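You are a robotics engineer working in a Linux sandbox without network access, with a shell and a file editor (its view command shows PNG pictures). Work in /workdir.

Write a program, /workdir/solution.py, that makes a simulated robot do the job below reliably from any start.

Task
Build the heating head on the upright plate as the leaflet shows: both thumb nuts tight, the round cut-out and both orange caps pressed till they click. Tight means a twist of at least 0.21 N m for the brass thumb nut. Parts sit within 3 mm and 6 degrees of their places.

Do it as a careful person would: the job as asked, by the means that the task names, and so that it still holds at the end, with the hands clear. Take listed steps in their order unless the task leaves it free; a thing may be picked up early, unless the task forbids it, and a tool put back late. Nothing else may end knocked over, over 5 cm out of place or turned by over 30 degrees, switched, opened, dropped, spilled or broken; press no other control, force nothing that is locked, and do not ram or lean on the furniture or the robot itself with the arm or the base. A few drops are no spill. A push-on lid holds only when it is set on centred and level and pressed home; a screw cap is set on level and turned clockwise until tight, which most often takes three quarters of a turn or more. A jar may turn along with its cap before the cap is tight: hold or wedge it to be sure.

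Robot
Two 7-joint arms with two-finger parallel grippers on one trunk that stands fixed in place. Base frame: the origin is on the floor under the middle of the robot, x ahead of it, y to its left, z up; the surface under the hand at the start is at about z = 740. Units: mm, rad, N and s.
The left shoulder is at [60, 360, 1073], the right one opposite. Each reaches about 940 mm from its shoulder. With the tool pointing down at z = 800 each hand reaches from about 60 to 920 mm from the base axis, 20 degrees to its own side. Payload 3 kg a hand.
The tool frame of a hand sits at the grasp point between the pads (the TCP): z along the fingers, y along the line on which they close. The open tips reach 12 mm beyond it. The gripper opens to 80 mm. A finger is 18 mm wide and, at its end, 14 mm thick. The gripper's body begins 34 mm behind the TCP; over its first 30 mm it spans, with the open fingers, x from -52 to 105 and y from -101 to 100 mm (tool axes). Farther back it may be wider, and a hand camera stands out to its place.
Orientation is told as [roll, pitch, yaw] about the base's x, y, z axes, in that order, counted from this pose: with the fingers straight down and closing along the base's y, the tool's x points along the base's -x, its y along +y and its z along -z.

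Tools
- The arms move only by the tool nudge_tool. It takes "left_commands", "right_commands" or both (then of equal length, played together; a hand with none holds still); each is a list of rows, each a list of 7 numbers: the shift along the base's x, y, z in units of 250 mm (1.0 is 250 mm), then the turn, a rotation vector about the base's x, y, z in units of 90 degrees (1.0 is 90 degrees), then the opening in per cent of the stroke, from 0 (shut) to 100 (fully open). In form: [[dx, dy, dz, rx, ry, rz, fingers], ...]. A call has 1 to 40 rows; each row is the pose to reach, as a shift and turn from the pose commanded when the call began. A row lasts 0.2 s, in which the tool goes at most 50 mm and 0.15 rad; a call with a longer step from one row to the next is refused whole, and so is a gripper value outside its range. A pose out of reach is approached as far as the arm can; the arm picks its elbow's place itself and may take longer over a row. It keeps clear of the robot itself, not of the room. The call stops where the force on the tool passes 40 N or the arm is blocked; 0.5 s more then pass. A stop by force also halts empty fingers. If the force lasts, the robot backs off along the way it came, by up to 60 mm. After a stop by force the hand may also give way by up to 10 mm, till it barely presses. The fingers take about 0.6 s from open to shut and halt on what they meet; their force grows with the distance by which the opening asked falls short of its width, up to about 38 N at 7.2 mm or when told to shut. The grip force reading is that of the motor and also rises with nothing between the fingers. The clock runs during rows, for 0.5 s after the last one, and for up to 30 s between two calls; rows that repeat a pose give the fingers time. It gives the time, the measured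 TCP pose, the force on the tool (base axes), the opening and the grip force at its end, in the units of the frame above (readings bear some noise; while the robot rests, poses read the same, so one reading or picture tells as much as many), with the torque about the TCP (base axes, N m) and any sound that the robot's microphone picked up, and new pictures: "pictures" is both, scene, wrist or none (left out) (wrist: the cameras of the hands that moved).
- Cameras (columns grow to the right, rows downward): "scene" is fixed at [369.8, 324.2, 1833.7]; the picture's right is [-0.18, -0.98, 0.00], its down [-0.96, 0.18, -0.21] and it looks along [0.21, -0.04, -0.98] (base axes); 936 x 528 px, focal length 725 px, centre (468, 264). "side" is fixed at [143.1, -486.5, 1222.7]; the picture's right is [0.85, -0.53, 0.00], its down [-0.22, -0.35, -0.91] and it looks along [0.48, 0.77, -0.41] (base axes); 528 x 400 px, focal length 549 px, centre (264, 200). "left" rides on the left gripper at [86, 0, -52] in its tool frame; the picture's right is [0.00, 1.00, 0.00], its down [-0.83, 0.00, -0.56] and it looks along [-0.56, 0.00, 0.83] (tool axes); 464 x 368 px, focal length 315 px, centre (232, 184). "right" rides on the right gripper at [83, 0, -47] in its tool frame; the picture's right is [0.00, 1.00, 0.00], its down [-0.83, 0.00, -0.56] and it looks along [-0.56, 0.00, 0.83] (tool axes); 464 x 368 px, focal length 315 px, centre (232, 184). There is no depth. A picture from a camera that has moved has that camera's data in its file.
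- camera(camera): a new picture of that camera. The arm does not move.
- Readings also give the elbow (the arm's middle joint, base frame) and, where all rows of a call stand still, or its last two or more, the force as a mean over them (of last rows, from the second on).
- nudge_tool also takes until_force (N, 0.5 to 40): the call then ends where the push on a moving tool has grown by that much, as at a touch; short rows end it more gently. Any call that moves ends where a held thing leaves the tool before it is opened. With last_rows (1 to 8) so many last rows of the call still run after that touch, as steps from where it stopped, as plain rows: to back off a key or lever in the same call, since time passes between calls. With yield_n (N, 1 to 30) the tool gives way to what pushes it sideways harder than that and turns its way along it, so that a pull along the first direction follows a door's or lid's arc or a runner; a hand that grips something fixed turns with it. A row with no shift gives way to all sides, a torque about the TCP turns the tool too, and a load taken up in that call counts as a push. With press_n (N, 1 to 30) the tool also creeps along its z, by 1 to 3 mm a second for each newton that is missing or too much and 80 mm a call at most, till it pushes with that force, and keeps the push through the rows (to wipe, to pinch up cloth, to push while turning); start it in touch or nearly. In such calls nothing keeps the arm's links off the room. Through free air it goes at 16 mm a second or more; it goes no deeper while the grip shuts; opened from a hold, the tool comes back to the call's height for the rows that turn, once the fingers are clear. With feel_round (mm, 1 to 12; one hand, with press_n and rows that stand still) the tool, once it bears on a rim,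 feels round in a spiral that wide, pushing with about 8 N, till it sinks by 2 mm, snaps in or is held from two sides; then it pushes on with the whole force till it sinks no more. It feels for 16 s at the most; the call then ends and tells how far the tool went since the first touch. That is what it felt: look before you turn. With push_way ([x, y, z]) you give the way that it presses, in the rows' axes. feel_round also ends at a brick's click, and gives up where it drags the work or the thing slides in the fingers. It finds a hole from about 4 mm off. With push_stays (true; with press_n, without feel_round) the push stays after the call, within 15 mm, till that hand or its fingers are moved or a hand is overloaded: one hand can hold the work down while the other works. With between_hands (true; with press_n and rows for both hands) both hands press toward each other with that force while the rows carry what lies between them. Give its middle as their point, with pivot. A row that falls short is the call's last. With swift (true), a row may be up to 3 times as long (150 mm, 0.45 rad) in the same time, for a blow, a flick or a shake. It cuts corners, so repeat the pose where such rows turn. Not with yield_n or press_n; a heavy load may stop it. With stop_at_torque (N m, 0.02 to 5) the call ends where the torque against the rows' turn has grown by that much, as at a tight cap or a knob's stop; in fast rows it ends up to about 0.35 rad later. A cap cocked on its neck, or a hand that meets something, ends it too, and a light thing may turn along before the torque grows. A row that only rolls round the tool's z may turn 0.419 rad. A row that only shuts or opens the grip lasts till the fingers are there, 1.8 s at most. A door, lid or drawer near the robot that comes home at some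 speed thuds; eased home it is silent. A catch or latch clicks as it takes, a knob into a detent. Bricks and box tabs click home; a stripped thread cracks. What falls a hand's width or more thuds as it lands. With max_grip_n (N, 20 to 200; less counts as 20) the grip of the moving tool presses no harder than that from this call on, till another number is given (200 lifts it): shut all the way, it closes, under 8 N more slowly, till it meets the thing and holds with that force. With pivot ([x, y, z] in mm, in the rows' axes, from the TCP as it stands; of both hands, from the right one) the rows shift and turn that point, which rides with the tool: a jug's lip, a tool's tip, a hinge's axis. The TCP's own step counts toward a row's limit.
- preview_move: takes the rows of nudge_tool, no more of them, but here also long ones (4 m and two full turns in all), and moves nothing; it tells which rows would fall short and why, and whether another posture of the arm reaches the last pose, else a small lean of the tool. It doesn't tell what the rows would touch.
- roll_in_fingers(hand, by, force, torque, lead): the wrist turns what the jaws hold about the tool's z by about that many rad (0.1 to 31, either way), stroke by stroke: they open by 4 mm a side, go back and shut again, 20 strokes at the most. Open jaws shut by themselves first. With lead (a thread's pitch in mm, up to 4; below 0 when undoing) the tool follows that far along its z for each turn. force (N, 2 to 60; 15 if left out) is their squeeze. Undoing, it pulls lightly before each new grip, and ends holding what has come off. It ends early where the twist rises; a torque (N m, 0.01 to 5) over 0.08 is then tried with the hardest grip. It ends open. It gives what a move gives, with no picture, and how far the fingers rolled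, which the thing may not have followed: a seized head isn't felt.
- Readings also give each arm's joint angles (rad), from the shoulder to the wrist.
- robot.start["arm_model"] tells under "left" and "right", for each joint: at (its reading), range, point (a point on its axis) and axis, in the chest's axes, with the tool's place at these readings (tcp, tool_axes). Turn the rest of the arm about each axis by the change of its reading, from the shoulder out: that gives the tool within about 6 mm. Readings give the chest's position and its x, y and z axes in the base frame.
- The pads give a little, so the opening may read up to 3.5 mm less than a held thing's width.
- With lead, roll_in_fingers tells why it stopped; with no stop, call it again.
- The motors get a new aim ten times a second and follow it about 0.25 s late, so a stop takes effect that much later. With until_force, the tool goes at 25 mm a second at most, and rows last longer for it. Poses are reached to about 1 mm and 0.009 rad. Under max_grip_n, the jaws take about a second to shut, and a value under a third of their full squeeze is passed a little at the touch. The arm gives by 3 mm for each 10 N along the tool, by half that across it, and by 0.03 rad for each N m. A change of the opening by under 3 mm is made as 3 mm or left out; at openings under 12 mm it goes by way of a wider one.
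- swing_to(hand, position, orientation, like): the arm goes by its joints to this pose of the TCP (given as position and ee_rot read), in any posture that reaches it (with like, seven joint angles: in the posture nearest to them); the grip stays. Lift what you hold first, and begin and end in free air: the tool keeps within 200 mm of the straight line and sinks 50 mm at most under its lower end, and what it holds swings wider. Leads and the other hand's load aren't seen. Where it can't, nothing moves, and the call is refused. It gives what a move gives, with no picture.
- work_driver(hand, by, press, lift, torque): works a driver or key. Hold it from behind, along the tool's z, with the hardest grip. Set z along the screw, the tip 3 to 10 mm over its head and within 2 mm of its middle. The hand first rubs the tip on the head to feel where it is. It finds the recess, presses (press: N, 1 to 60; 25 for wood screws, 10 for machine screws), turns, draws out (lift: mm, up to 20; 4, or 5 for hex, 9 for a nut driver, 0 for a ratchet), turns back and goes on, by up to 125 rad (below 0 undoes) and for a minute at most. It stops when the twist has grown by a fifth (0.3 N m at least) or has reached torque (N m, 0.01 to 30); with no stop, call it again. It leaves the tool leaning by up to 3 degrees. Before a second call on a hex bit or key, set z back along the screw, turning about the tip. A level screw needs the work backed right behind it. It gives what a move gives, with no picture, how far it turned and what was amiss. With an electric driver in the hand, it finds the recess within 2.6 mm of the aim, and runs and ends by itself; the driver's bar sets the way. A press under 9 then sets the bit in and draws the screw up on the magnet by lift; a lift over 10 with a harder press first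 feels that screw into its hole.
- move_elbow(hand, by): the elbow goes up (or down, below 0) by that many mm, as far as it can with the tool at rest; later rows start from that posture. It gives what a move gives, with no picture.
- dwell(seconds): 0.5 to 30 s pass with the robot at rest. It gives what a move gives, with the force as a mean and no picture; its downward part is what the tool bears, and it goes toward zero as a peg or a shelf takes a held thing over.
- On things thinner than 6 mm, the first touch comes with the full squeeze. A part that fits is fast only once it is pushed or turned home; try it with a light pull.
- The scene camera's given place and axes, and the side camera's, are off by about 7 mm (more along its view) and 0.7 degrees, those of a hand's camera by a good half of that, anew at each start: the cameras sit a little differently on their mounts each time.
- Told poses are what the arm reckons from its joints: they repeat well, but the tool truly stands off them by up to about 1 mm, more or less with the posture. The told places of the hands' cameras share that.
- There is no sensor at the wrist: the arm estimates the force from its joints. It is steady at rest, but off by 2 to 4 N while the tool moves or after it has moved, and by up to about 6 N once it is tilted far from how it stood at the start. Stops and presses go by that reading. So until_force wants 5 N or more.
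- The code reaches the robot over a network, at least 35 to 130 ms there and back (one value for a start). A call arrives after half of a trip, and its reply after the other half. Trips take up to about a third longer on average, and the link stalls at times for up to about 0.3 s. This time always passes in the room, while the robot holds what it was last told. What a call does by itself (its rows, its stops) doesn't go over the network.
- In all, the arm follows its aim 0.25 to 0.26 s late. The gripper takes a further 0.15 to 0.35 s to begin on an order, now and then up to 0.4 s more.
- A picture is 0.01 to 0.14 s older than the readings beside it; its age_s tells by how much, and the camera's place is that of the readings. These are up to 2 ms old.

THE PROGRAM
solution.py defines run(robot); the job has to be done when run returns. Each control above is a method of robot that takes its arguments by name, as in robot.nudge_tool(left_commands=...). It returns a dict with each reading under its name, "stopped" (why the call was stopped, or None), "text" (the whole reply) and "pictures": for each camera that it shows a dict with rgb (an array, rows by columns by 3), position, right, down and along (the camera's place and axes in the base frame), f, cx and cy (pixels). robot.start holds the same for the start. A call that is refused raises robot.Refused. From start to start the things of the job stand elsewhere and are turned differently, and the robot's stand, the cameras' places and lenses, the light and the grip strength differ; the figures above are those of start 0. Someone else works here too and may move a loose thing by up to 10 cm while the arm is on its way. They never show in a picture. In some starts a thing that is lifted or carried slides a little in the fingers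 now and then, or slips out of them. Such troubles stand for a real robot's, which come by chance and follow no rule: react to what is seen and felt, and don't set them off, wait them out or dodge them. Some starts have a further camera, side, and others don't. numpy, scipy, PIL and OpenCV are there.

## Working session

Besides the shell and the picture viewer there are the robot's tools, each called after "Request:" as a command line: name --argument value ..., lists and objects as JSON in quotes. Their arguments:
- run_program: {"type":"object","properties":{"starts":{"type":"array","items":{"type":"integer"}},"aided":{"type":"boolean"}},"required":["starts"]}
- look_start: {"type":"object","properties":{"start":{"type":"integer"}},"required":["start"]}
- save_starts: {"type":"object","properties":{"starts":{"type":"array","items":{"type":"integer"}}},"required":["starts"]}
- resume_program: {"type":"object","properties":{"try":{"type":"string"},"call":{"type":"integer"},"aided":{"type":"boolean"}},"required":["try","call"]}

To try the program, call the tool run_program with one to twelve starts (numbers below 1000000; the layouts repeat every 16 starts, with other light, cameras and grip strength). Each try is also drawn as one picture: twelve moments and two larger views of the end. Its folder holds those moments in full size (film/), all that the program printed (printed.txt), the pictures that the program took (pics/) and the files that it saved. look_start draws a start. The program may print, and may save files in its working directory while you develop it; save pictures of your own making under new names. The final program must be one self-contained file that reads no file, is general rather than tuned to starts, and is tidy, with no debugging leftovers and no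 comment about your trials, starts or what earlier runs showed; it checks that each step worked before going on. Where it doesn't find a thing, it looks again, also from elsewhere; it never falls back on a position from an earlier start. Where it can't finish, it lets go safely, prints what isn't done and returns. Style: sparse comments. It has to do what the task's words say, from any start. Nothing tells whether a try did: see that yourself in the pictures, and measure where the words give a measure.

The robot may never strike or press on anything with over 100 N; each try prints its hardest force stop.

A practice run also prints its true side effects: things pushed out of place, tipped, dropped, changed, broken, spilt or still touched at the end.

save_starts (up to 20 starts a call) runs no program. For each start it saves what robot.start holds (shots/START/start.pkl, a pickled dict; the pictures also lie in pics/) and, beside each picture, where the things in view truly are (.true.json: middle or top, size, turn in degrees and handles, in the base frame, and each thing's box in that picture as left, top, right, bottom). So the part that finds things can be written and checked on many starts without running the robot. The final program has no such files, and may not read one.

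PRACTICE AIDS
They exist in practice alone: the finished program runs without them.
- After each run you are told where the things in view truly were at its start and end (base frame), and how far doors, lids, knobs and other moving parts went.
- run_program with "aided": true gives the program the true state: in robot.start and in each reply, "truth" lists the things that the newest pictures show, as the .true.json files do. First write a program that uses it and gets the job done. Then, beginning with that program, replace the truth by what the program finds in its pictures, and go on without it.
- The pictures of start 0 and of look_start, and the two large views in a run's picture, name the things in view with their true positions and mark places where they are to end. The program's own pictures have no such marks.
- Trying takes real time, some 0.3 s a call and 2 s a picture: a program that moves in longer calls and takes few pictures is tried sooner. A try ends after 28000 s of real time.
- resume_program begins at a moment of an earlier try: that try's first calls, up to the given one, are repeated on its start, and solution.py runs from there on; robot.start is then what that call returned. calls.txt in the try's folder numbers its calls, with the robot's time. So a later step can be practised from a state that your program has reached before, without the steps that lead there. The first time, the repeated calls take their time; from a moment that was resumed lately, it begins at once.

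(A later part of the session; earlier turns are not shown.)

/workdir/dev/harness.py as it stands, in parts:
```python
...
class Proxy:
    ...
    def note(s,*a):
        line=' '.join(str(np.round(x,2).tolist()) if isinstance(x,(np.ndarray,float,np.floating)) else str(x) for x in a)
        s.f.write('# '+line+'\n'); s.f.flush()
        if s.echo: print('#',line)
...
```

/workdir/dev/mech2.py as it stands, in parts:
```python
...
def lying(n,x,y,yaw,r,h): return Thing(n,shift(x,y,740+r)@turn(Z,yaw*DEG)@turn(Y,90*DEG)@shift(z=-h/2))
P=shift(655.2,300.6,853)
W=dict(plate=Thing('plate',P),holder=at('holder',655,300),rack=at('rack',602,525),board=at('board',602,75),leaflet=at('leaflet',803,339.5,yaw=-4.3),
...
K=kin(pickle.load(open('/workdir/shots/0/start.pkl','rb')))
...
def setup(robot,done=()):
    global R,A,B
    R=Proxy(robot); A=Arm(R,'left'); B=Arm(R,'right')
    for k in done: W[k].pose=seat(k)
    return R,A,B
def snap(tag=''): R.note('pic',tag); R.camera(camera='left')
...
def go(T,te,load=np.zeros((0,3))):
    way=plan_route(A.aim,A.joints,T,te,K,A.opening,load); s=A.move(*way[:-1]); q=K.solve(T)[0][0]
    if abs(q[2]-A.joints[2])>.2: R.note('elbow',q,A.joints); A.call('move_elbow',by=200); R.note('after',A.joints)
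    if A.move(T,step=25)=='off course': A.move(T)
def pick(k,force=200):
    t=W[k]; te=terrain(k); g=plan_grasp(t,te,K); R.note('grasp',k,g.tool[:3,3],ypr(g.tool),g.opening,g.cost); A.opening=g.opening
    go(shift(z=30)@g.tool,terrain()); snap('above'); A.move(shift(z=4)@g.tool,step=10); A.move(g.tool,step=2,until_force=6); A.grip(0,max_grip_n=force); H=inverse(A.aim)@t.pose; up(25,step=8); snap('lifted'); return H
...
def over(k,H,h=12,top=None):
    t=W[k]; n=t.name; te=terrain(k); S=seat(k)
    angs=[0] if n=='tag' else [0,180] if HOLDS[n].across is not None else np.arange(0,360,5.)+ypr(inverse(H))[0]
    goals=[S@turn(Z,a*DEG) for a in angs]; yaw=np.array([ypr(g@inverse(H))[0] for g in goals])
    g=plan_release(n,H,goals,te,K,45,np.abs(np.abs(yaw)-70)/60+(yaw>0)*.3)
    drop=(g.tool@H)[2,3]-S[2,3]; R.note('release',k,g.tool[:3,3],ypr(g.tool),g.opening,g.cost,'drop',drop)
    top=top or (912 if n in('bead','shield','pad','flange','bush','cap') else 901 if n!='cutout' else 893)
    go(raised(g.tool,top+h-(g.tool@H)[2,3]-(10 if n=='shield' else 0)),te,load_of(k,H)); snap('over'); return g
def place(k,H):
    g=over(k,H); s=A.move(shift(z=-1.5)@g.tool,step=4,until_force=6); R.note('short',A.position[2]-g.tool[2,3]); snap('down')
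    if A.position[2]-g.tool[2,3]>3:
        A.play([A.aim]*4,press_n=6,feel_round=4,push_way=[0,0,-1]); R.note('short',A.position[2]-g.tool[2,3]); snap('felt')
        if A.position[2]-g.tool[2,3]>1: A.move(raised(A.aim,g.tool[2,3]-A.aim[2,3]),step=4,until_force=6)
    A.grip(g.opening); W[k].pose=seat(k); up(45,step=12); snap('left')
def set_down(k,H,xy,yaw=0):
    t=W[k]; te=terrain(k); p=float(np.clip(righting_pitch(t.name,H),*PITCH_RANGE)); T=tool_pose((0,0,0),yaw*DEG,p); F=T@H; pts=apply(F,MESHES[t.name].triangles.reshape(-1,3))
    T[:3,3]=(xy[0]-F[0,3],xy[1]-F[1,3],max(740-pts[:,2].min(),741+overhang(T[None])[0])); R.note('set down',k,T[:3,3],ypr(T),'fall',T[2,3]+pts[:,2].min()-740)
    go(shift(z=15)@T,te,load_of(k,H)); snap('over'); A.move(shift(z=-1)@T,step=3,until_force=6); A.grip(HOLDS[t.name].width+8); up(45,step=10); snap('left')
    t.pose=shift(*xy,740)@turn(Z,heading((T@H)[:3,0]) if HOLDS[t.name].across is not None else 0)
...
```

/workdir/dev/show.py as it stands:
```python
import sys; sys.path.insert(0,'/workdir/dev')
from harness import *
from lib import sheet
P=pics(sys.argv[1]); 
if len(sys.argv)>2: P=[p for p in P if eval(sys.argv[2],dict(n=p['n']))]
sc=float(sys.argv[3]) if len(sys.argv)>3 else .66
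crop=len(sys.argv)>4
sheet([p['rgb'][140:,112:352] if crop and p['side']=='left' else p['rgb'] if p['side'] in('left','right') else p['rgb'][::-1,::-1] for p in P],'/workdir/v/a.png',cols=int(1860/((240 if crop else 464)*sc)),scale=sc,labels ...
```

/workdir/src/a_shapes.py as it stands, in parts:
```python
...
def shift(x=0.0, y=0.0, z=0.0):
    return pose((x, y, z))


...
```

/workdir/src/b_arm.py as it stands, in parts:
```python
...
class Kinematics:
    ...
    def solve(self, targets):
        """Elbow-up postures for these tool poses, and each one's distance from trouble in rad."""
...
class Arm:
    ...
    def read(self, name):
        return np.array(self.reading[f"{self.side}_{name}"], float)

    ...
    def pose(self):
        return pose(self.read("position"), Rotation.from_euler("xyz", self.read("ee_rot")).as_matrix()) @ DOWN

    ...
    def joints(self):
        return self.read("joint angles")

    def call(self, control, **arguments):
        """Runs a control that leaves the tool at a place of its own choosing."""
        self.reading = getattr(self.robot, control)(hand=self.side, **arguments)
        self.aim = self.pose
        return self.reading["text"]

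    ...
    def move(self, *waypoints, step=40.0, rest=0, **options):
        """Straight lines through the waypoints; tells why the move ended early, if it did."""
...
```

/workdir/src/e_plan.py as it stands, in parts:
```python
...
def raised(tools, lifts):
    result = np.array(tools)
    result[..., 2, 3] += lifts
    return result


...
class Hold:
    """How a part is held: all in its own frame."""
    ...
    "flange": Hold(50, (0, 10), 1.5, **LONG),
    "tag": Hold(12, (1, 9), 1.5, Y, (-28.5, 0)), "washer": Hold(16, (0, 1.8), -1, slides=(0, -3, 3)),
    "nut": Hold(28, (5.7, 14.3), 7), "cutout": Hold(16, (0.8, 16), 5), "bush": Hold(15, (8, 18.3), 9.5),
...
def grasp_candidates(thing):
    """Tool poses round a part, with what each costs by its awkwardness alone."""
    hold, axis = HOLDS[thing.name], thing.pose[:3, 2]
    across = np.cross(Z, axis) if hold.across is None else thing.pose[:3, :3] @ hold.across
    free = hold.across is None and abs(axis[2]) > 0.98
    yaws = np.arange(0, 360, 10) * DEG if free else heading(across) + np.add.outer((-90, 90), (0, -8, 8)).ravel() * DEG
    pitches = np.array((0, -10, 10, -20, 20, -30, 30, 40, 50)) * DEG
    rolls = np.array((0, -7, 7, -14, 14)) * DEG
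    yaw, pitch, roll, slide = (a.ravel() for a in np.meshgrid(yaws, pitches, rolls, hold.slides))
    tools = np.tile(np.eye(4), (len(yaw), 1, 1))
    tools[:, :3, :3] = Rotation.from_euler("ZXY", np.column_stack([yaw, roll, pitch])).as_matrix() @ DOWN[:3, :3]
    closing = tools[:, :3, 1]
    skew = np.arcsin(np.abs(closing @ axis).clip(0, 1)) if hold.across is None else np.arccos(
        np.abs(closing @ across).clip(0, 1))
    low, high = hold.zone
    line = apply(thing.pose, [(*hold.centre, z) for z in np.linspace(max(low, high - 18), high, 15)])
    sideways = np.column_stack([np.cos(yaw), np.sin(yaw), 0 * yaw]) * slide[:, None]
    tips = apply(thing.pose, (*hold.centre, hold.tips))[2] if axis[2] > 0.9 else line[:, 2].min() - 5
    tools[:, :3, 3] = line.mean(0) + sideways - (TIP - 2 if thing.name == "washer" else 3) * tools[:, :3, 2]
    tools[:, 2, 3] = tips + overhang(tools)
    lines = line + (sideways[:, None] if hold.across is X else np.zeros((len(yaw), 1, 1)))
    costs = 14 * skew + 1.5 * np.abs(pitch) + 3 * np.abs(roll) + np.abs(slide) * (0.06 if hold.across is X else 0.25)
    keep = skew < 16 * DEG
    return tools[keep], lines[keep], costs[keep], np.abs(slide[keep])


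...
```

```bash
cd /workdir; grep -v -e camera -e "# pic" runs/013*/calls.log | cut -c1-230 | sed 's/stopped in row \([0-9]*\) (left hand): the force on the tool changed.*/TOUCH/' | awk 'NR<200' | sed -n 1,175p | cut -c1-190
```

```text
1 t=82 r 1r d=(-20.6 -20.2 -0.1) g=80.0  -> (329.7 -420.1 1100.3) rot(0.002 -0.002 0.000) F(1.7 0.5 1.2) w=80.0 gf=0 
# grasp bead1 [684.0, 158.0, 755.0] [80.0, 0.0, 0.0] 25.0 0.0
2 t=88 l 25r d=(28.9 -105.9 20.3) g=25.0  -> (684.1 157.9 936.0) rot(0.002 -0.004 1.397) F(-0.9 -0.5 -0.3) w=24.6 gf=0 
# elbow [0.31, 0.74, -0.0, 1.77, 0.0, 0.64, 1.71] [0.69, 0.51, -0.43, 1.77, 0.25, 0.92, 1.55]
3 t=90 l move_elbow by=200 -> (684.1 158.1 936.1) rot(0.000 -0.004 1.395) F(-0.1 -1.4 0.6) w=24.6 gf=0 left hand out of reach, approached as far as the arm can: row 1
# after [0.4, 0.47, -0.1, 1.78, 0.05, 0.9, 1.68]
4 t=92 l 7r d=(-0.1 -0.1 -151.1) g=25.0  -> (684.3 158.0 785.3) rot(0.000 -0.004 1.395) F(-0.4 0.5 0.4) w=24.6 gf=0 
6 t=93 l 3r d=(-0.1 0.0 -26.1) g=25.0  -> (683.4 157.7 759.1) rot(-0.002 0.005 1.394) F(-0.1 -1.0 0.4) w=24.6 gf=0 
7 t=94 l 3r d=(0.1 0.1 -4.0) g=25.0 until_force=6 -> (683.8 158.0 755.3) rot(-0.002 0.005 1.394) F(0.2 -0.8 0.3) w=24.6 gf=0 
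8 t=96 l 2r d=(0.0 0.0 0.0) g=0.0 max_grip_n=200 -> (683.8 157.9 755.2) rot(-0.002 0.005 1.394) F(0.3 -0.8 0.2) w=14.0 gf=38 
9 t=98 l 4r d=(0.0 0.0 25.0) g=0.0  -> (683.9 158.0 779.9) rot(0.000 0.005 1.394) F(0.6 -1.0 0.1) w=14.0 gf=38 
# release bead1 [655.25, 319.65, 881.01] [-70.0, 0.0, -0.0] 21.0 1.94 drop 12.92
11 t=104 l 27r d=(-28.7 161.7 161.1) g=0.0  -> (655.0 319.8 941.5) rot(0.000 0.004 -1.218) F(0.3 -1.1 -0.4) w=14.0 gf=38 
# elbow [0.07, 0.3, -0.0, 2.02, -0.0, 0.82, -1.15] [-0.15, 0.31, 0.23, 2.02, -0.1, 0.82, -1.08]
12 t=105 l move_elbow by=200 -> (655.1 320.0 941.2) rot(0.000 0.004 -1.216) F(0.5 -1.1 -0.4) w=14.0 gf=38 left hand out of reach, approached as far as the arm can: row 1
# after [-0.15, 0.31, 0.23, 2.02, -0.1, 0.82, -1.08]
13 t=106 l 1r d=(0.2 -0.3 -2.1) g=0.0  -> (655.2 319.7 939.0) rot(0.000 0.004 -1.225) F(0.4 -0.9 -0.4) w=14.0 gf=39 
15 t=110 l 15r d=(0.0 -0.0 -59.6) g=0.0 until_force=6 -> (655.6 319.5 879.6) rot(0.000 0.004 -1.225) F(-0.1 -0.4 -0.5) w=14.0 gf=38 
# short -1.41
17 t=111 l 2r d=(0.0 0.0 0.0) g=21.0  -> (655.5 319.5 879.7) rot(0.000 0.004 -1.225) F(-0.1 -0.4 -0.4) w=21.1 gf=0 
18 t=113 l 4r d=(0.0 0.0 45.0) g=21.0  -> (655.2 319.6 925.3) rot(0.000 0.004 -1.225) F(-0.8 -0.5 -0.5) w=21.1 gf=0 
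# grasp bead2 [655.0, -139.0, 755.0] [-0.0, 0.0, 0.0] 25.0 0.0
20 t=117 l 16r d=(-0.3 -458.6 13.3) g=25.0  -> (655.3 -138.7 937.8) rot(0.000 -0.003 0.004) F(-0.2 -0.1 0.3) w=25.0 gf=0 
21 t=119 l 7r d=(-0.1 -0.1 -153.0) g=25.0  -> (654.8 -139.7 785.3) rot(-0.004 -0.003 -0.002) F(-0.6 -0.3 0.4) w=25.0 gf=0 
23 t=120 l 3r d=(0.0 0.1 -26.1) g=25.0  -> (654.9 -139.3 759.0) rot(-0.004 -0.003 -0.002) F(-0.4 -1.2 -0.5) w=25.0 gf=0 
24 t=122 l 3r d=(0.0 0.1 -4.0) g=25.0 until_force=6 -> (654.9 -139.3 755.0) rot(-0.004 -0.003 -0.002) F(-0.6 -1.6 -0.8) w=25.0 gf=0 
25 t=123 l 2r d=(0.0 0.0 0.0) g=0.0 max_grip_n=200 -> (655.0 -139.2 755.0) rot(-0.004 -0.003 -0.002) F(-0.6 -1.6 -0.9) w=13.7 gf=38 
26 t=125 l 4r d=(0.0 0.0 25.0) g=0.0  -> (654.9 -139.0 779.8) rot(-0.002 -0.002 -0.002) F(0.0 -0.3 -1.1) w=13.7 gf=38 
# release bead2 [655.11, 281.58, 881.01] [-70.0, -0.0, -0.0] 21.0 1.95 drop 13.01
28 t=129 l 19r d=(0.1 420.7 161.0) g=0.0  -> (654.5 281.5 940.7) rot(-0.002 -0.004 -1.221) F(0.1 -0.7 -0.7) w=13.7 gf=38 
# elbow [0.13, 0.31, 0.0, 2.01, 0.0, 0.82, -1.09] [-0.08, 0.32, 0.22, 2.01, -0.09, 0.82, -1.03]
29 t=130 l move_elbow by=200 -> (654.6 281.6 940.7) rot(-0.002 -0.002 -1.230) F(-0.5 -0.6 -0.3) w=13.7 gf=38 left hand out of reach, approached as far as the arm can: row 1
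# after [-0.08, 0.32, 0.22, 2.01, -0.09, 0.83, -1.04]
30 t=131 l 1r d=(0.5 -0.0 -1.7) g=0.0  -> (655.8 281.6 939.4) rot(-0.002 -0.002 -1.220) F(0.0 -0.7 -0.9) w=13.7 gf=38 
32 t=135 l 15r d=(-0.1 -0.0 -59.6) g=0.0 until_force=6 -> (655.4 281.6 879.5) rot(-0.002 -0.002 -1.220) F(0.0 -0.8 0.4) w=13.7 gf=38 
# short -1.51
34 t=137 l 2r d=(0.0 0.0 0.0) g=21.0  -> (655.4 281.8 879.5) rot(-0.002 -0.002 -1.220) F(-0.2 -0.9 0.6) w=20.7 gf=0 
35 t=138 l 4r d=(0.0 0.0 45.0) g=21.0  -> (655.4 281.4 924.3) rot(-0.002 -0.002 -1.220) F(-0.7 0.1 -0.3) w=20.7 gf=0 
# grasp spacer1 [642.0, 156.0, 766.0] [40.0, 0.0, 0.0] 26.0 0.0
37 t=143 l 17r d=(-13.3 -125.6 14.0) g=26.0  -> (641.7 156.1 938.7) rot(0.003 0.000 0.703) F(-0.7 -0.9 -0.7) w=25.7 gf=0 
38 t=144 l 6r d=(0.1 -0.0 -142.5) g=26.0  -> (642.4 156.3 795.4) rot(0.004 0.000 0.698) F(-0.3 -0.6 -0.6) w=25.7 gf=0 
40 t=146 l 3r d=(-0.1 -0.1 -25.9) g=26.0  -> (642.6 155.9 770.8) rot(0.002 0.000 0.698) F(-1.0 -0.5 -0.3) w=25.7 gf=0 
41 t=147 l 3r d=(-0.1 0.0 -4.2) g=26.0 until_force=6 -> (642.2 156.2 766.3) rot(0.004 0.000 0.698) F(-0.9 -0.7 0.0) w=25.7 gf=0 
42 t=148 l 2r d=(0.0 0.0 0.0) g=0.0 max_grip_n=200 -> (642.3 156.1 766.3) rot(0.002 0.000 0.698) F(-0.8 -0.8 0.1) w=14.8 gf=38 
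43 t=150 l 4r d=(0.0 0.0 25.0) g=0.0  -> (641.6 156.5 790.8) rot(0.002 0.000 0.698) F(0.5 -0.5 -0.5) w=14.8 gf=38 
# release spacer1 [655.25, 356.69, 871.11] [70.0, -0.0, 0.0] 22.0 0.3 drop 0.0
45 t=153 l 11r d=(13.3 200.5 153.1) g=0.0  -> (654.8 356.5 944.5) rot(0.003 0.002 1.218) F(-0.8 -0.8 -0.5) w=14.8 gf=38 
46 t=154 l 1r d=(0.1 0.0 -13.1) g=0.0  -> (655.1 356.8 930.3) rot(0.005 0.000 1.227) F(-0.9 -1.1 -0.7) w=14.8 gf=38 
48 t=158 l 16r d=(0.0 -0.0 -61.3) g=0.0 until_force=6 -> (656.0 356.1 872.4) rot(0.003 0.000 1.227) F(-0.7 0.3 0.7) w=14.8 gf=38 TOUCH
# short 1.29
50 t=160 l 2r d=(0.0 0.0 0.0) g=22.0  -> (656.0 356.0 872.4) rot(0.003 0.000 1.227) F(0.1 -0.2 0.2) w=21.8 gf=0 
51 t=161 l 4r d=(0.0 0.0 45.0) g=22.0  -> (655.4 356.6 917.3) rot(0.005 0.000 1.227) F(-1.2 -0.4 -0.7) w=21.8 gf=0 
# grasp spacer2 [756.05, 261.75, 766.61] [-40.0, 20.0, 14.0] 20.0 13.97
53 t=168 l 17r d=(100.2 -94.4 9.8) g=20.0  -> (755.6 261.4 927.0) rot(0.255 0.337 -0.620) F(-0.8 -0.7 1.2) w=19.1 gf=0 
54 t=170 l 6r d=(0.1 0.1 -130.5) g=20.0  -> (755.4 261.6 796.9) rot(0.257 0.339 -0.616) F(-0.6 -0.7 -0.1) w=19.1 gf=0 
56 t=172 l 3r d=(0.1 0.0 -26.1) g=20.0  -> (755.2 261.9 770.3) rot(0.255 0.339 -0.616) F(-1.2 -1.4 -0.1) w=19.1 gf=0 
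57 t=173 l 2r d=(0.2 -0.0 -3.9) g=20.0 until_force=6 -> (755.9 261.8 766.5) rot(0.255 0.339 -0.616) F(-1.0 -1.4 -0.2) w=19.1 gf=0 
58 t=174 l 2r d=(0.0 0.0 0.0) g=0.0 max_grip_n=200 -> (756.3 261.4 767.9) rot(0.255 0.338 -0.607) F(-1.8 -1.3 2.4) w=14.0 gf=38 
59 t=176 l 4r d=(0.0 0.0 25.0) g=0.0  -> (755.6 262.1 791.8) rot(0.255 0.338 -0.607) F(0.1 -1.9 -0.5) w=14.0 gf=37 
# set down spacer2 [483.97, 454.6, 767.74] [-60.0, 20.0, 0.0] fall 0.0
61 t=180 l 14r d=(-272.0 192.8 140.0) g=0.0  -> (485.4 454.4 931.6) rot(0.000 0.349 -1.047) F(-0.4 -1.6 0.3) w=14.0 gf=38 
62 t=183 l 6r d=(-0.3 0.0 -148.9) g=0.0  -> (483.7 454.4 782.5) rot(0.000 0.349 -1.047) F(-0.2 -0.7 0.3) w=13.7 gf=38 
64 t=185 l 6r d=(0.1 0.0 -16.0) g=0.0 until_force=6 -> (484.4 454.8 769.1) rot(0.002 0.349 -1.047) F(0.2 -0.9 1.4) w=13.7 gf=38 TOUCH
65 t=186 l 2r d=(0.0 0.0 0.0) g=24.0  -> (483.7 454.9 768.9) rot(0.002 0.349 -1.047) F(0.3 -1.1 1.1) w=23.8 gf=0 
66 t=188 l 5r d=(0.0 0.0 45.0) g=24.0  -> (483.3 454.8 813.6) rot(0.000 0.347 -1.047) F(-0.2 -1.0 -0.5) w=23.8 gf=0 
# grasp spacer2 [480.51, 450.09, 759.38] [10.0, 10.0, 0.0] 26.0 0.46
68 t=192 l 12r d=(-3.6 -4.7 0.0) g=26.0  -> (479.7 450.2 813.7) rot(-0.003 0.173 0.178) F(0.3 -0.3 -0.4) w=26.9 gf=0 
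69 t=193 l 1r d=(0.2 -0.0 -24.5) g=26.0  -> (480.4 450.2 790.1) rot(-0.002 0.176 0.175) F(-0.6 -0.2 0.2) w=26.9 gf=0 
71 t=194 l 3r d=(0.0 -0.0 -26.1) g=26.0  -> (480.1 450.2 763.6) rot(-0.002 0.176 0.175) F(-0.5 -0.9 0.1) w=26.9 gf=0 
72 t=195 l 3r d=(0.1 -0.0 -4.0) g=26.0 until_force=6 -> (479.8 450.1 759.7) rot(-0.002 0.176 0.175) F(-0.4 -1.1 -0.2) w=26.9 gf=0 
73 t=197 l 2r d=(0.0 0.0 0.0) g=0.0 max_grip_n=200 -> (479.8 450.1 759.8) rot(-0.002 0.176 0.175) F(-0.4 -1.1 0.0) w=15.2 gf=38 
74 t=198 l 4r d=(0.0 0.0 25.0) g=0.0  -> (480.4 450.3 784.2) rot(-0.002 0.178 0.175) F(0.3 -0.5 0.5) w=15.2 gf=38 
# release spacer2 [655.29, 244.34, 872.52] [-80.0, 10.0, -0.0] 22.0 0.17 drop 0.0
76 t=203 l 19r d=(175.0 -205.8 161.2) g=0.0  -> (655.0 244.2 945.7) rot(0.002 0.178 -1.396) F(-0.1 -1.2 0.5) w=15.2 gf=38 
77 t=204 l 1r d=(0.1 0.0 -13.1) g=0.0  -> (655.2 244.3 932.6) rot(0.002 0.176 -1.395) F(0.0 -1.5 0.2) w=15.2 gf=38 
79 t=206 l 16r d=(0.0 0.0 -61.5) g=0.0 until_force=6 -> (655.4 244.6 921.3) rot(0.002 0.176 -1.395) F(-0.6 -0.7 0.4) w=15.2 gf=38 TOUCH
# short 48.78
81 t=214 l 4r d=(0.0 0.0 0.0) g=0.0 press_n=6 feel_round=4 push_way=[0, 0, -1] -> (654.9 248.2 873.6) rot(-0.004 0.176 -1.396) F(-0.6 -1.1 1.2) w=14.8 gf=38 the left tool went since the firs
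# short 1.08
83 t=215 l 1r d=(0.0 0.0 -1.1) g=0.0 until_force=6 -> (655.0 248.2 873.6) rot(-0.004 0.174 -1.396) F(-1.1 -0.9 2.7) w=14.8 gf=38 
84 t=216 l 2r d=(0.0 0.0 0.0) g=22.0  -> (654.8 248.3 872.4) rot(-0.004 0.174 -1.396) F(-0.3 -0.8 0.1) w=21.8 gf=0 
85 t=218 l 4r d=(0.0 0.0 45.0) g=22.0  -> (654.9 248.6 917.5) rot(-0.002 0.174 -1.396) F(-1.3 -1.9 -0.4) w=21.8 gf=0 
# grasp shield [722.0, 548.0, 753.5] [-91.0, 0.0, 0.0] 63.0 0.0
87 t=221 l 11r d=(67.1 299.7 20.7) g=63.0  -> (722.4 546.9 938.3) rot(-0.002 0.002 -1.590) F(-0.4 -1.4 0.0) w=63.2 gf=0 
88 t=223 l 7r d=(-0.1 0.2 -154.7) g=63.0  -> (722.1 547.7 783.6) rot(-0.002 0.004 -1.588) F(-0.5 -1.1 -0.6) w=63.2 gf=0 
90 t=224 l 3r d=(-0.0 0.1 -26.0) g=63.0  -> (722.2 547.8 757.2) rot(-0.002 0.004 -1.588) F(-0.7 -1.5 -0.2) w=63.2 gf=0 
91 t=226 l 2r d=(-0.0 0.0 -3.9) g=63.0 until_force=6 -> (721.9 547.6 753.7) rot(-0.002 0.004 -1.588) F(-0.3 -1.9 0.1) w=63.2 gf=0 
92 t=228 l 2r d=(0.0 0.0 0.0) g=0.0 max_grip_n=200 -> (722.3 548.5 753.9) rot(-0.002 -0.004 -1.588) F(0.6 -2.1 0.1) w=52.6 gf=38 
93 t=229 l 4r d=(0.0 0.0 25.0) g=0.0  -> (721.7 548.3 778.2) rot(-0.002 -0.004 -1.588) F(0.2 -0.3 -1.5) w=52.6 gf=37 
# release shield [655.24, 300.64, 881.01] [-90.0, -0.0, -0.0] 59.0 1.29 drop 6.4
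95 t=233 l 14r d=(-66.7 -247.5 161.9) g=0.0  -> (655.1 300.7 939.9) rot(0.002 -0.004 -1.576) F(-0.1 0.4 -1.2) w=52.6 gf=38 
# elbow [0.1, 0.33, 0.0, 2.02, 0.0, 0.79, -1.47] [-0.16, 0.32, 0.27, 2.02, -0.11, 0.82, -1.4]
96 t=234 l move_elbow by=200 -> (655.0 301.0 940.3) rot(0.002 -0.003 -1.567) F(-0.3 -0.2 -1.1) w=52.6 gf=38 left hand out of reach, approached as far as the arm can: row 1
# after [-0.16, 0.31, 0.27, 2.02, -0.11, 0.82, -1.4]
97 t=235 l 1r d=(0.2 -0.4 -12.7) g=0.0  -> (656.1 300.8 926.9) rot(-0.005 0.004 -1.574) F(-0.7 0.0 -2.5) w=52.6 gf=37 
99 t=238 l 12r d=(-0.2 -0.0 -48.0) g=0.0 until_force=6 -> (655.7 300.2 879.7) rot(-0.005 0.004 -1.574) F(-0.3 -0.6 -0.7) w=52.6 gf=38 
# short -1.31
101 t=240 l 2r d=(0.0 0.0 0.0) g=59.0  -> (655.6 300.2 879.7) rot(0.004 0.002 -1.574) F(-0.2 -1.0 -0.4) w=59.7 gf=0 
102 t=241 l 4r d=(0.0 0.0 45.0) g=59.0  -> (655.2 300.4 924.8) rot(0.004 0.002 -1.574) F(-0.1 -0.7 -0.9) w=59.7 gf=0 
# grasp pad [568.07, 196.08, 753.5] [87.0, 0.0, 0.0] 51.0 10.7
104 t=248 l 25r d=(-87.3 -104.4 14.0) g=51.0  -> (568.0 195.9 938.3) rot(-0.002 0.002 1.522) F(0.0 -1.0 -0.9) w=50.3 gf=0 
105 t=250 l 7r d=(0.0 0.0 -155.1) g=51.0  -> (568.1 196.0 783.7) rot(-0.002 0.001 1.517) F(-1.0 0.1 0.2) w=50.3 gf=0 
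107 t=251 l 3r d=(-0.0 0.0 -26.0) g=51.0  -> (568.5 195.9 761.7) rot(-0.009 0.002 1.519) F(-4.5 0.6 9.1) w=49.9 gf=0 
108 t=252 l 2r d=(0.0 0.0 -4.0) g=51.0 until_force=6 -> (568.7 195.5 761.8) rot(-0.011 0.000 1.519) F(-1.2 -1.4 0.2) w=50.3 gf=0 TOUCH
109 t=253 l 2r d=(0.0 0.0 0.0) g=0.0 max_grip_n=200 -> (567.7 195.6 762.0) rot(-0.002 0.000 1.519) F(-2.4 -1.2 2.7) w=0.0 gf=29 stops so far: 1, the hardest at 40 N | stopped in row 1 (left 
110 t=255 l 4r d=(0.0 0.0 25.0) g=0.0  -> (567.7 195.9 787.2) rot(-0.002 0.000 1.519) F(-0.8 -1.0 -0.6) w=0.0 gf=28 stops so far: 1, the hardest at 40 N
# set down pad [499.67, 393.5, 762.07] [90.0, 0.0, 0.0] fall 0.0
112 t=258 l 9r d=(-68.0 197.8 104.9) g=0.0  -> (499.7 393.2 891.9) rot(0.002 0.003 1.571) F(0.0 -0.3 -0.9) w=0.0 gf=28 stops so far: 1, the hardest at 40 N
113 t=259 l 5r d=(-0.0 0.1 -114.9) g=0.0  -> (499.3 393.5 776.6) rot(0.004 0.002 1.571) F(-0.5 -0.9 -0.4) w=0.0 gf=28 stops so far: 1, the hardest at 40 N
115 t=261 l 6r d=(0.1 0.0 -15.9) g=0.0 until_force=6 -> (499.5 393.8 761.2) rot(0.004 0.002 1.571) F(0.0 -0.6 0.0) w=0.0 gf=28 stops so far: 1, the hardest at 40 N
116 t=263 l 2r d=(0.0 0.0 0.0) g=52.0  -> (499.6 393.8 761.3) rot(0.004 0.002 1.571) F(0.1 -0.7 -0.2) w=51.9 gf=0 stops so far: 1, the hardest at 40 N
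117 t=265 l 5r d=(0.0 0.0 45.0) g=52.0  -> (499.5 394.0 805.9) rot(0.004 0.002 1.571) F(0.0 -0.4 0.1) w=51.9 gf=0 stops so far: 1, the hardest at 40 N
# grasp pad [500.07, 449.48, 755.52] [-82.0, 10.0, 0.0] 54.0 3.18
119 t=271 l 25r d=(0.5 55.8 0.0) g=54.0  -> (500.2 449.3 806.6) rot(-0.002 0.173 -1.435) F(-0.3 -1.1 0.4) w=54.6 gf=0 stops so far: 1, the hardest at 40 N
120 t=273 l 1r d=(-0.0 0.0 -20.7) g=54.0  -> (501.0 449.2 785.8) rot(-0.002 0.171 -1.431) F(-0.8 -0.9 -0.2) w=54.6 gf=0 stops so far: 1, the hardest at 40 N
122 t=274 l 3r d=(-0.2 0.1 -26.1) g=54.0  -> (500.7 449.4 760.5) rot(-0.002 0.172 -1.431) F(-0.8 -1.2 -1.0) w=54.6 gf=0 stops so far: 1, the hardest at 40 N
123 t=276 l 3r d=(-0.1 0.0 -4.2) g=54.0 until_force=6 -> (500.3 449.2 755.3) rot(-0.002 0.172 -1.431) F(-0.8 -1.6 -0.8) w=54.6 gf=0 stops so far: 1, the hardest at 40 N
124 t=278 l 2r d=(0.0 0.0 0.0) g=0.0 max_grip_n=200 -> (499.7 449.3 755.4) rot(-0.002 0.172 -1.433) F(-0.6 -1.6 -0.8) w=0.0 gf=30 stops so far: 1, the hardest at 40 N
125 t=280 l 4r d=(0.0 0.0 25.0) g=0.0  -> (499.5 449.6 779.5) rot(-0.002 0.171 -1.431) F(0.2 -1.0 -0.4) w=0.0 gf=30 stops so far: 1, the hardest at 40 N
# release pad [655.15, 300.0, 888.46] [-90.0, 10.0, -0.0] 50.0 0.33 drop 0.0
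127 t=283 l 13r d=(155.2 -149.4 164.9) g=0.0  -> (655.5 299.5 944.4) rot(-0.006 0.176 -1.572) F(0.6 -0.5 -0.8) w=0.0 gf=29 stops so far: 1, the hardest at 40 N
# elbow [0.14, 0.32, -0.0, 2.0, -0.23, 0.86, -1.28] [-0.22, 0.34, 0.39, 1.98, -0.38, 0.92, -1.18]
128 t=284 l move_elbow by=200 -> (655.3 300.0 944.6) rot(-0.004 0.174 -1.572) F(0.5 -0.7 -0.8) w=0.0 gf=30 left hand out of reach, approached as far as the arm can: row 1 | stops so far: 1, 
# after [-0.22, 0.34, 0.39, 1.98, -0.38, 0.91, -1.18]
129 t=285 l 1r d=(-0.1 0.0 -5.1) g=0.0  -> (654.6 299.5 939.4) rot(0.004 0.173 -1.571) F(0.1 -0.5 -0.2) w=0.0 gf=29 stops so far: 1, the hardest at 40 N
131 t=289 l 14r d=(0.1 0.1 -52.5) g=0.0 until_force=6 -> (655.2 300.3 887.4) rot(0.004 0.173 -1.571) F(-0.5 -0.4 0.0) w=0.0 gf=30 stops so far: 1, the hardest at 40 N
# short -1.06
133 t=290 l 2r d=(0.0 0.0 0.0) g=50.0  -> (655.2 300.3 887.5) rot(0.004 0.173 -1.571) F(-0.7 0.0 -0.7) w=50.3 gf=0 stops so far: 1, the hardest at 40 N
134 t=292 l 4r d=(0.0 0.0 45.0) g=50.0  -> (655.0 300.2 932.4) rot(0.005 0.173 -1.571) F(-0.2 -1.6 0.1) w=50.3 gf=0 stops so far: 1, the hardest at 40 N
# grasp flange [744.0, 29.0, 753.5] [40.0, 0.0, 0.0] 60.0 0.29
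136 t=297 l 20r d=(88.9 -271.1 6.4) g=60.0  -> (744.2 29.9 938.6) rot(0.002 -0.003 0.702) F(0.3 -0.3 0.3) w=60.5 gf=0 stops so far: 1, the hardest at 40 N
137 t=299 l 7r d=(-0.0 -0.2 -155.1) g=60.0  -> (744.1 28.7 784.3) rot(0.000 -0.004 0.697) F(0.3 -0.9 -0.3) w=60.5 gf=0 stops so far: 1, the hardest at 40 N
139 t=300 l 3r d=(-0.0 0.1 -26.2) g=60.0  -> (744.0 29.3 757.3) rot(0.000 -0.004 0.697) F(0.2 -2.0 0.8) w=60.5 gf=0 stops so far: 1, the hardest at 40 N
140 t=302 l 2r d=(0.0 -0.1 -4.0) g=60.0 until_force=6 -> (743.9 29.3 753.8) rot(0.000 -0.004 0.697) F(0.5 -1.6 -0.1) w=60.5 gf=0 stops so far: 1, the hardest at 40 N
141 t=304 l 2r d=(0.0 0.0 0.0) g=0.0 max_grip_n=200 -> (743.4 28.8 753.8) rot(-0.004 0.002 0.696) F(-0.1 -1.6 -0.3) w=49.5 gf=38 stops so far: 1, the hardest at 40 N
142 t=305 l 4r d=(0.0 0.0 25.0) g=0.0  -> (744.2 28.9 778.2) rot(-0.004 0.002 0.696) F(0.8 -1.2 -1.5) w=49.5 gf=38 stops so far: 1, the hardest at 40 N
# release flange [655.29, 300.7, 896.61] [-90.0, -0.0, -0.0] 56.0 0.33 drop 0.0
144 t=311 l 24r d=(-88.6 271.7 161.2) g=0.0  -> (655.7 300.4 939.3) rot(-0.007 0.002 -1.569) F(-1.6 -1.3 -2.0) w=49.5 gf=38 stops so far: 1, the hardest at 40 N
# elbow [0.1, 0.31, 0.0, 2.02, 0.0, 0.81, -1.47] [-0.35, 0.35, 0.47, 2.01, -0.21, 0.84, -1.33]
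145 t=312 l move_elbow by=200 -> (655.9 300.3 939.6) rot(-0.005 0.003 -1.567) F(-1.6 -1.2 -1.5) w=49.5 gf=38 left hand out of reach, approached as far as the arm can: row 1 | stops so far: 1
# after [-0.35, 0.35, 0.47, 2.01, -0.21, 0.84, -1.32]
146 t=313 l 1r d=(-0.6 0.4 -2.0) g=0.0  -> (654.8 300.8 937.7) rot(0.004 0.002 -1.576) F(-1.2 -0.9 -1.5) w=49.5 gf=38 stops so far: 1, the hardest at 40 N
148 t=316 l 11r d=(0.1 -0.0 -42.5) g=0.0 until_force=6 -> (654.7 301.0 895.4) rot(0.002 0.002 -1.576) F(0.7 -0.9 -1.3) w=49.5 gf=38 stops so far: 1, the hardest at 40 N
# short -1.21
150 t=317 l 2r d=(0.0 0.0 0.0) g=56.0  -> (654.7 301.0 895.6) rot(0.004 0.002 -1.576) F(0.7 -0.7 -0.3) w=56.6 gf=0 stops so far: 1, the hardest at 40 N
151 t=319 l 4r d=(0.0 0.0 45.0) g=56.0  -> (655.0 301.2 940.0) rot(0.004 0.002 -1.574) F(0.6 -0.7 0.0) w=56.6 gf=0 stops so far: 1, the hardest at 40 N
# grasp tag [591.8, 85.81, 761.5] [-12.0, 0.0, 0.0] 22.0 0.0
153 t=323 l 13r d=(-63.3 -215.1 0.0) g=22.0  -> (592.1 85.9 940.1) rot(0.004 0.000 -0.203) F(-0.2 -0.8 0.3) w=22.6 gf=0 stops so far: 1, the hardest at 40 N
# elbow [0.48, 0.6, -0.0, 2.02, 0.0, 0.53, 0.27] [0.13, 0.33, 0.36, 2.02, -0.16, 0.83, 0.38]
154 t=324 l move_elbow by=200 -> (592.1 86.0 940.1) rot(0.004 0.000 -0.206) F(-0.4 -0.8 0.2) w=22.6 gf=0 left hand out of reach, approached as far as the arm can: row 1 | stops so far: 1, th
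# after [0.13, 0.33, 0.36, 2.02, -0.16, 0.83, 0.38]
155 t=326 l 6r d=(-0.3 -0.2 -148.6) g=22.0  -> (591.4 85.9 791.4) rot(-0.005 -0.004 -0.215) F(-0.5 -1.3 0.2) w=22.6 gf=0 stops so far: 1, the hardest at 40 N
157 t=327 l 3r d=(0.1 -0.0 -26.0) g=22.0  -> (592.0 85.7 765.6) rot(-0.005 -0.004 -0.216) F(-0.1 -0.6 0.0) w=22.6 gf=0 stops so far: 1, the hardest at 40 N
158 t=328 l 3r d=(-0.0 0.0 -4.0) g=22.0 until_force=6 -> (591.6 85.7 761.4) rot(-0.005 -0.004 -0.215) F(-0.3 -0.6 -0.6) w=22.6 gf=0 stops so far: 1, the hardest at 40 N
159 t=330 l 2r d=(0.0 0.0 0.0) g=0.0 max_grip_n=200 -> (591.7 86.0 761.3) rot(0.002 -0.004 -0.209) F(-0.4 -1.1 0.0) w=14.4 gf=38 stops so far: 1, the hardest at 40 N
160 t=331 l 4r d=(0.0 0.0 25.0) g=0.0  -> (591.2 86.1 786.2) rot(0.000 -0.004 -0.208) F(-0.2 -1.8 0.0) w=14.4 gf=38 stops so far: 1, the hardest at 40 N
# release tag [626.65, 356.61, 908.3] [-0.0, -0.0, -0.0] 18.0 1.44 drop 1.85
162 t=335 l 13r d=(35.0 270.7 153.5) g=0.0  -> (626.5 355.5 939.7) rot(0.002 -0.004 0.002) F(-0.7 -1.6 0.2) w=14.4 gf=38 stops so far: 1, the hardest at 40 N
163 t=336 l 1r d=(0.0 0.2 -13.4) g=0.0  -> (626.9 356.2 927.1) rot(0.004 -0.004 0.002) F(0.0 -0.3 -0.4) w=14.4 gf=39 stops so far: 1, the hardest at 40 N
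165 t=338 l 5r d=(-0.1 0.1 -19.8) g=0.0 until_force=6 -> (626.0 356.5 907.0) rot(0.004 -0.004 0.002) F(0.7 -1.0 0.5) w=14.4 gf=38 stops so far: 1, the hardest at 40 N
# short -1.3
167 t=339 l 2r d=(0.0 0.0 0.0) g=18.0  -> (626.0 356.6 906.9) rot(-0.005 -0.002 0.002) F(0.6 -1.0 0.4) w=18.3 gf=0 stops so far: 1, the hardest at 40 N
168 t=341 l 4r d=(0.0 0.0 45.0) g=18.0  -> (626.3 356.9 951.6) rot(-0.005 -0.002 0.002) F(-0.8 -0.5 -1.4) w=18.3 gf=0 stops so far: 1, the hardest at 40 N
# grasp washer [632.0, 38.0, 759.5] [-100.0, 0.0, 0.0] 26.0 0.0
170 t=345 l 16r d=(5.6 -318.7 0.0) g=26.0  -> (632.1 38.6 951.5) rot(-0.004 0.004 -1.748) F(-1.0 -0.8 -0.4) w=26.5 gf=0 stops so far: 1, the hardest at 40 N
# elbow [0.51, 0.73, -0.0, 1.77, 0.0, 0.64, -1.23] [0.01, 0.52, 0.57, 1.75, -0.34, 0.97, -1.03]
171 t=346 l move_elbow by=200 -> (631.8 38.1 951.8) rot(-0.003 0.003 -1.749) F(-1.0 -1.4 -0.3) w=26.5 gf=0 left hand out of reach, approached as far as the arm can: row 1 | stops so far: 1, 
# after [0.15, 0.48, 0.41, 1.76, -0.23, 0.96, -1.09]
172 t=348 l 7r d=(0.2 -0.1 -162.3) g=26.0  -> (631.7 37.7 790.2) rot(0.004 0.005 -1.749) F(-0.4 -1.2 0.4) w=26.5 gf=0 stops so far: 1, the hardest at 40 N
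174 t=350 l 3r d=(0.1 0.1 -26.1) g=26.0  -> (632.4 37.8 763.0) rot(0.002 -0.004 -1.749) F(-0.5 -1.0 -0.6) w=26.5 gf=0 stops so far: 1, the hardest at 40 N
175 t=351 l 2r d=(-0.1 0.0 -3.9) g=26.0 until_force=6 -> (632.6 37.9 760.2) rot(0.000 -0.004 -1.749) F(-0.8 -0.5 0.5) w=26.5 gf=0 stops so far: 1, the hardest at 40 N
176 t=352 l 2r d=(0.0 0.0 0.0) g=0.0 max_grip_n=200 -> (632.9 37.9 760.2) rot(0.002 -0.004 -1.740) F(0.0 -0.4 2.1) w=14.0 gf=38 stops so far: 1, the hardest at 40 N
177 t=354 l 4r d=(0.0 0.0 25.0) g=0.0  -> (632.0 38.8 784.4) rot(0.000 -0.004 -1.740) F(-0.2 -1.5 -0.4) w=14.0 gf=38 stops so far: 1, the hardest at 40 N
# release washer [655.46, 244.71, 908.31] [-70.0, -0.0, 0.0] 22.0 0.53 drop 3.56
179 t=357 l 12r d=(23.2 206.6 142.4) g=0.0  -> (655.1 244.2 926.9) rot(-0.001 0.000 -1.225) F(-0.6 -0.8 -0.3) w=14.0 gf=38 stops so far: 1, the hardest at 40 N
```

```bash
cd /workdir/dev; python3 show.py 013 "True" 0.5
```

```text
(no output)
```

View /workdir/v/a.png

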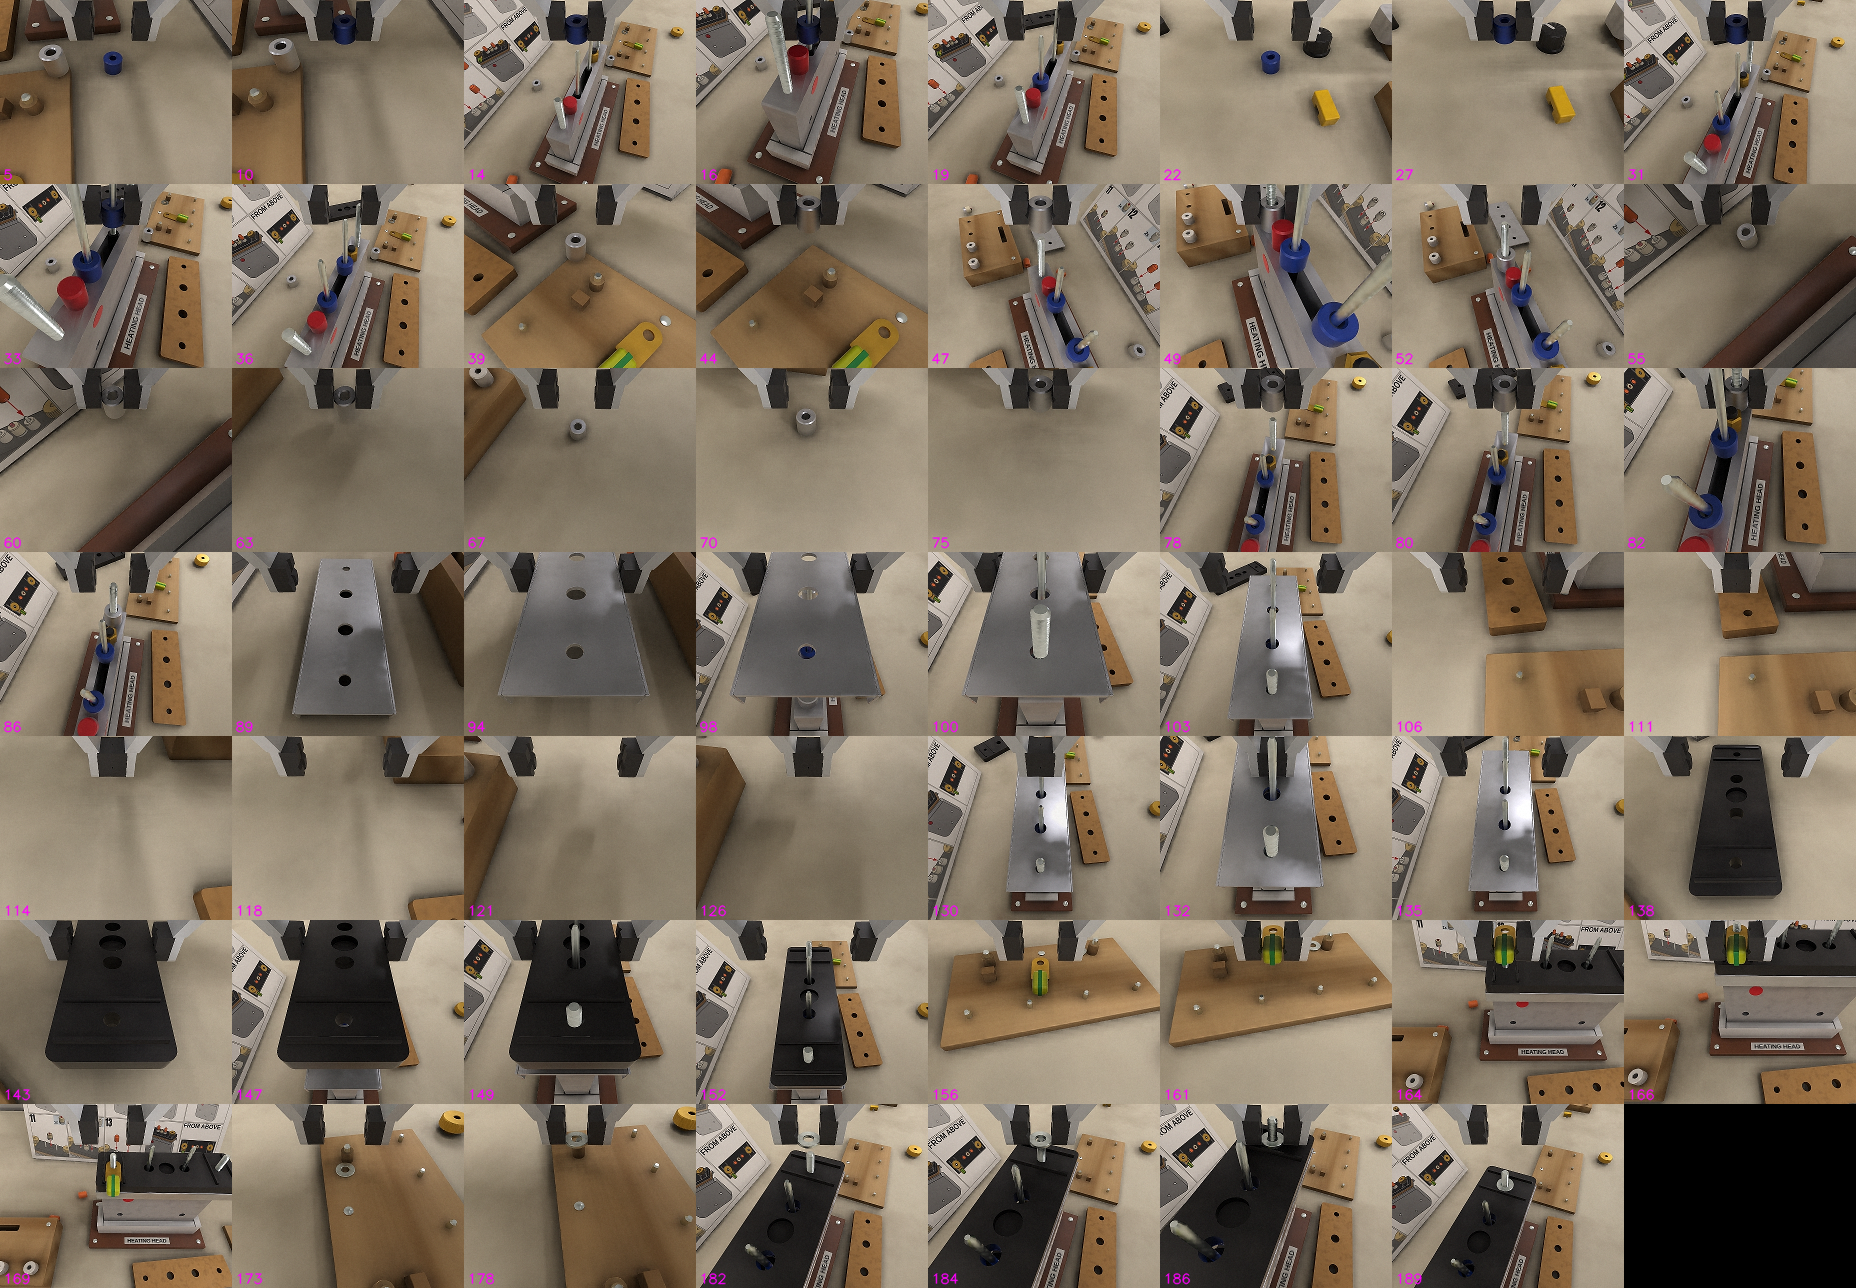

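```bash
cd /workdir; python3 - <<'E'
s=open('/workdir/src/e_plan.py').read()
s=s.replace("""    sideways = np.column_stack([np.cos(yaw), np.sin(yaw), 0 * yaw]) * slide[:, None]
""","""    way = thing.pose[:3, 1] if hold.across is X else np.column_stack([np.cos(yaw), np.sin(yaw), 0 * yaw])
    sideways = way * slide[:, None]
""")
s=s.replace('"tag": Hold(12,','"tag": Hold(15.5,')
open('/workdir/src/e_plan.py','w').write(s)
s=open('/workdir/dev/mech2.py').read()
s=s.replace("""    if abs(q[2]-A.joints[2])>.2: R.note('elbow',q,A.joints); A.call('move_elbow',by=200); R.note('after',A.joints)
""","""    if abs(q[2]-A.joints[2])>.45:
        U=raised(A.aim,30); q=K.solve(U)[0][0]; R.note('swing',q,A.joints); A.call('swing_to',position=U[:3,3].tolist(),orientation=Rotation.from_matrix(U[:3,:3]@DOWN[:3,:3]).as_euler('xyz').tolist(),like=q.tolist()); R.note('after',A.joints)
""").replace("P=shift(655.2,300.6,853)","P=shift(655.2,300.1,853)")
open('/workdir/dev/mech2.py','w').write(s)
E
cat > dev/lg <<'E'
#!/bin/bash
# lg RUN FROM TO : compact call log
awk -v a=${2:-0} -v b=${3:-99999} '{ if ($1 ~ /^[0-9]+$/) n=$1; if (n>=a && n<=b) print }' /workdir/runs/$1*/calls.log | grep -v -e " camera " -e "# pic" | sed -e 's/stopped in row [0-9]* (left hand): the force on the tool changed.*/TOUCH/' -e 's/stops so far: [0-9]*, the hardest at [0-9]* N//' -e 's/ rot([^)]*)//' -e 's/until_force/uf/' -e 's/ t=[0-9]* l / /' | cut -c1-${W:-200}
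E
chmod +x dev/lg
cat > solution.py <<'E'
import sys; sys.path.insert(0,'/workdir/dev')
from mech2 import *
def run(robot):
    R,A,B=setup(robot,('bead1','bead2','spacer1','spacer2','shield'))
    set_down('pad',pick('pad'),(480,450),90); place('pad',pick('pad'))
    for k in('flange','tag','washer'): place(k,pick(k))
    H=pick('nut1'); g=over('nut1',H); A.move(shift(z=-3)@g.tool,step=3,until_force=6); R.note('nut bottom',(A.pose@H)[2,3]-853); snap('down')
    for i in range(4):
        R.note(A.call('roll_in_fingers',by=6.3,lead=1.0,torque=0.3,force=20)[:0]); A.opening=A.width; snap('rolled')
E

```

```text
(no output)
```

Request:
resume_program --try "013_start0" --call 177

```text
start 0: the program ran to its end; ended at 550 s after 101 calls; force stops 0; side effects: hh element is still touched; picture: runs/014_start0/film.png
truly, at the start (base frame, mm): hairpin heating element middle [632.0, 525.0, 804.0], turned -90.0 degrees; brass heat sensor middle [522.0, 412.0, 763.0], turned 21.0 degrees; red thermal link middle [477.0, 520.0, 758.0], turned 118.0 degrees; blue ceramic bead middle [684.0, 158.0, 746.0], turned -140.0 degrees; steel spacer middle [758.0, 261.0, 749.0], turned -62.0 degrees; white ceramic bush middle [574.0, 503.0, 775.0], turned -90.0 degrees; blue ceramic bead middle [655.0, -139.0, 746.0], turned -8.0 degrees; steel spacer middle [642.0, 156.0, 757.0], turned 92.0 degrees; white ceramic bush middle [574.0, 463.0, 775.0], turned -90.0 degrees; steel heat shield middle [722.0, 548.0, 746.0], turned -91.0 degrees; brown insulating pad middle [571.0, 252.0, 745.0], turned 95.0 degrees; black flange middle [744.0, 29.0, 746.0], turned 40.0 degrees; yellow earth tag middle [605.0, 83.0, 753.0], turned -102.0 degrees; steel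 washer middle [632.0, 38.0, 749.0], turned -94.0 degrees; brass thumb nut middle [507.0, -10.0, 747.0], turned -165.0 degrees; orange terminal cap middle [714.0, 417.0, 746.0], turned -75.0 degrees
truly, at the end (base frame, mm): hairpin heating element middle [652.0, 296.0, 856.0], turned -90.0 degrees; brass heat sensor middle [653.0, 260.0, 848.0], turned 8.0 degrees; red thermal link middle [652.0, 333.0, 854.0], turned 116.0 degrees; blue ceramic bead middle [651.0, 314.0, 867.0], turned 67.0 degrees; steel spacer middle [653.0, 240.0, 863.0], turned -172.0 degrees; white ceramic bush middle [574.0, 503.0, 775.0], turned -90.0 degrees; blue ceramic bead middle [652.0, 276.0, 865.0], turned -75.0 degrees; steel spacer middle [652.0, 351.0, 867.0], turned 122.0 degrees; white ceramic bush middle [574.0, 463.0, 775.0], turned -90.0 degrees; steel heat shield middle [651.0, 295.0, 886.0], turned -91.0 degrees; brown insulating pad middle [476.0, 445.0, 745.0], turned -89.0 degrees; black flange middle [651.0, 296.0, 903.0], turned -91.0 degrees; yellow earth tag middle [636.0, 352.0, 903.0], turned -91.0 degrees; brass thumb nut middle [651.0, 350.0, 910.0], turned -175.0 degrees; orange terminal cap middle [714.0, 417.0, 746.0], turned -75.0 degrees; brass thumb nut middle [434.0, 221.0, 747.0], turned -8.0 degrees
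```

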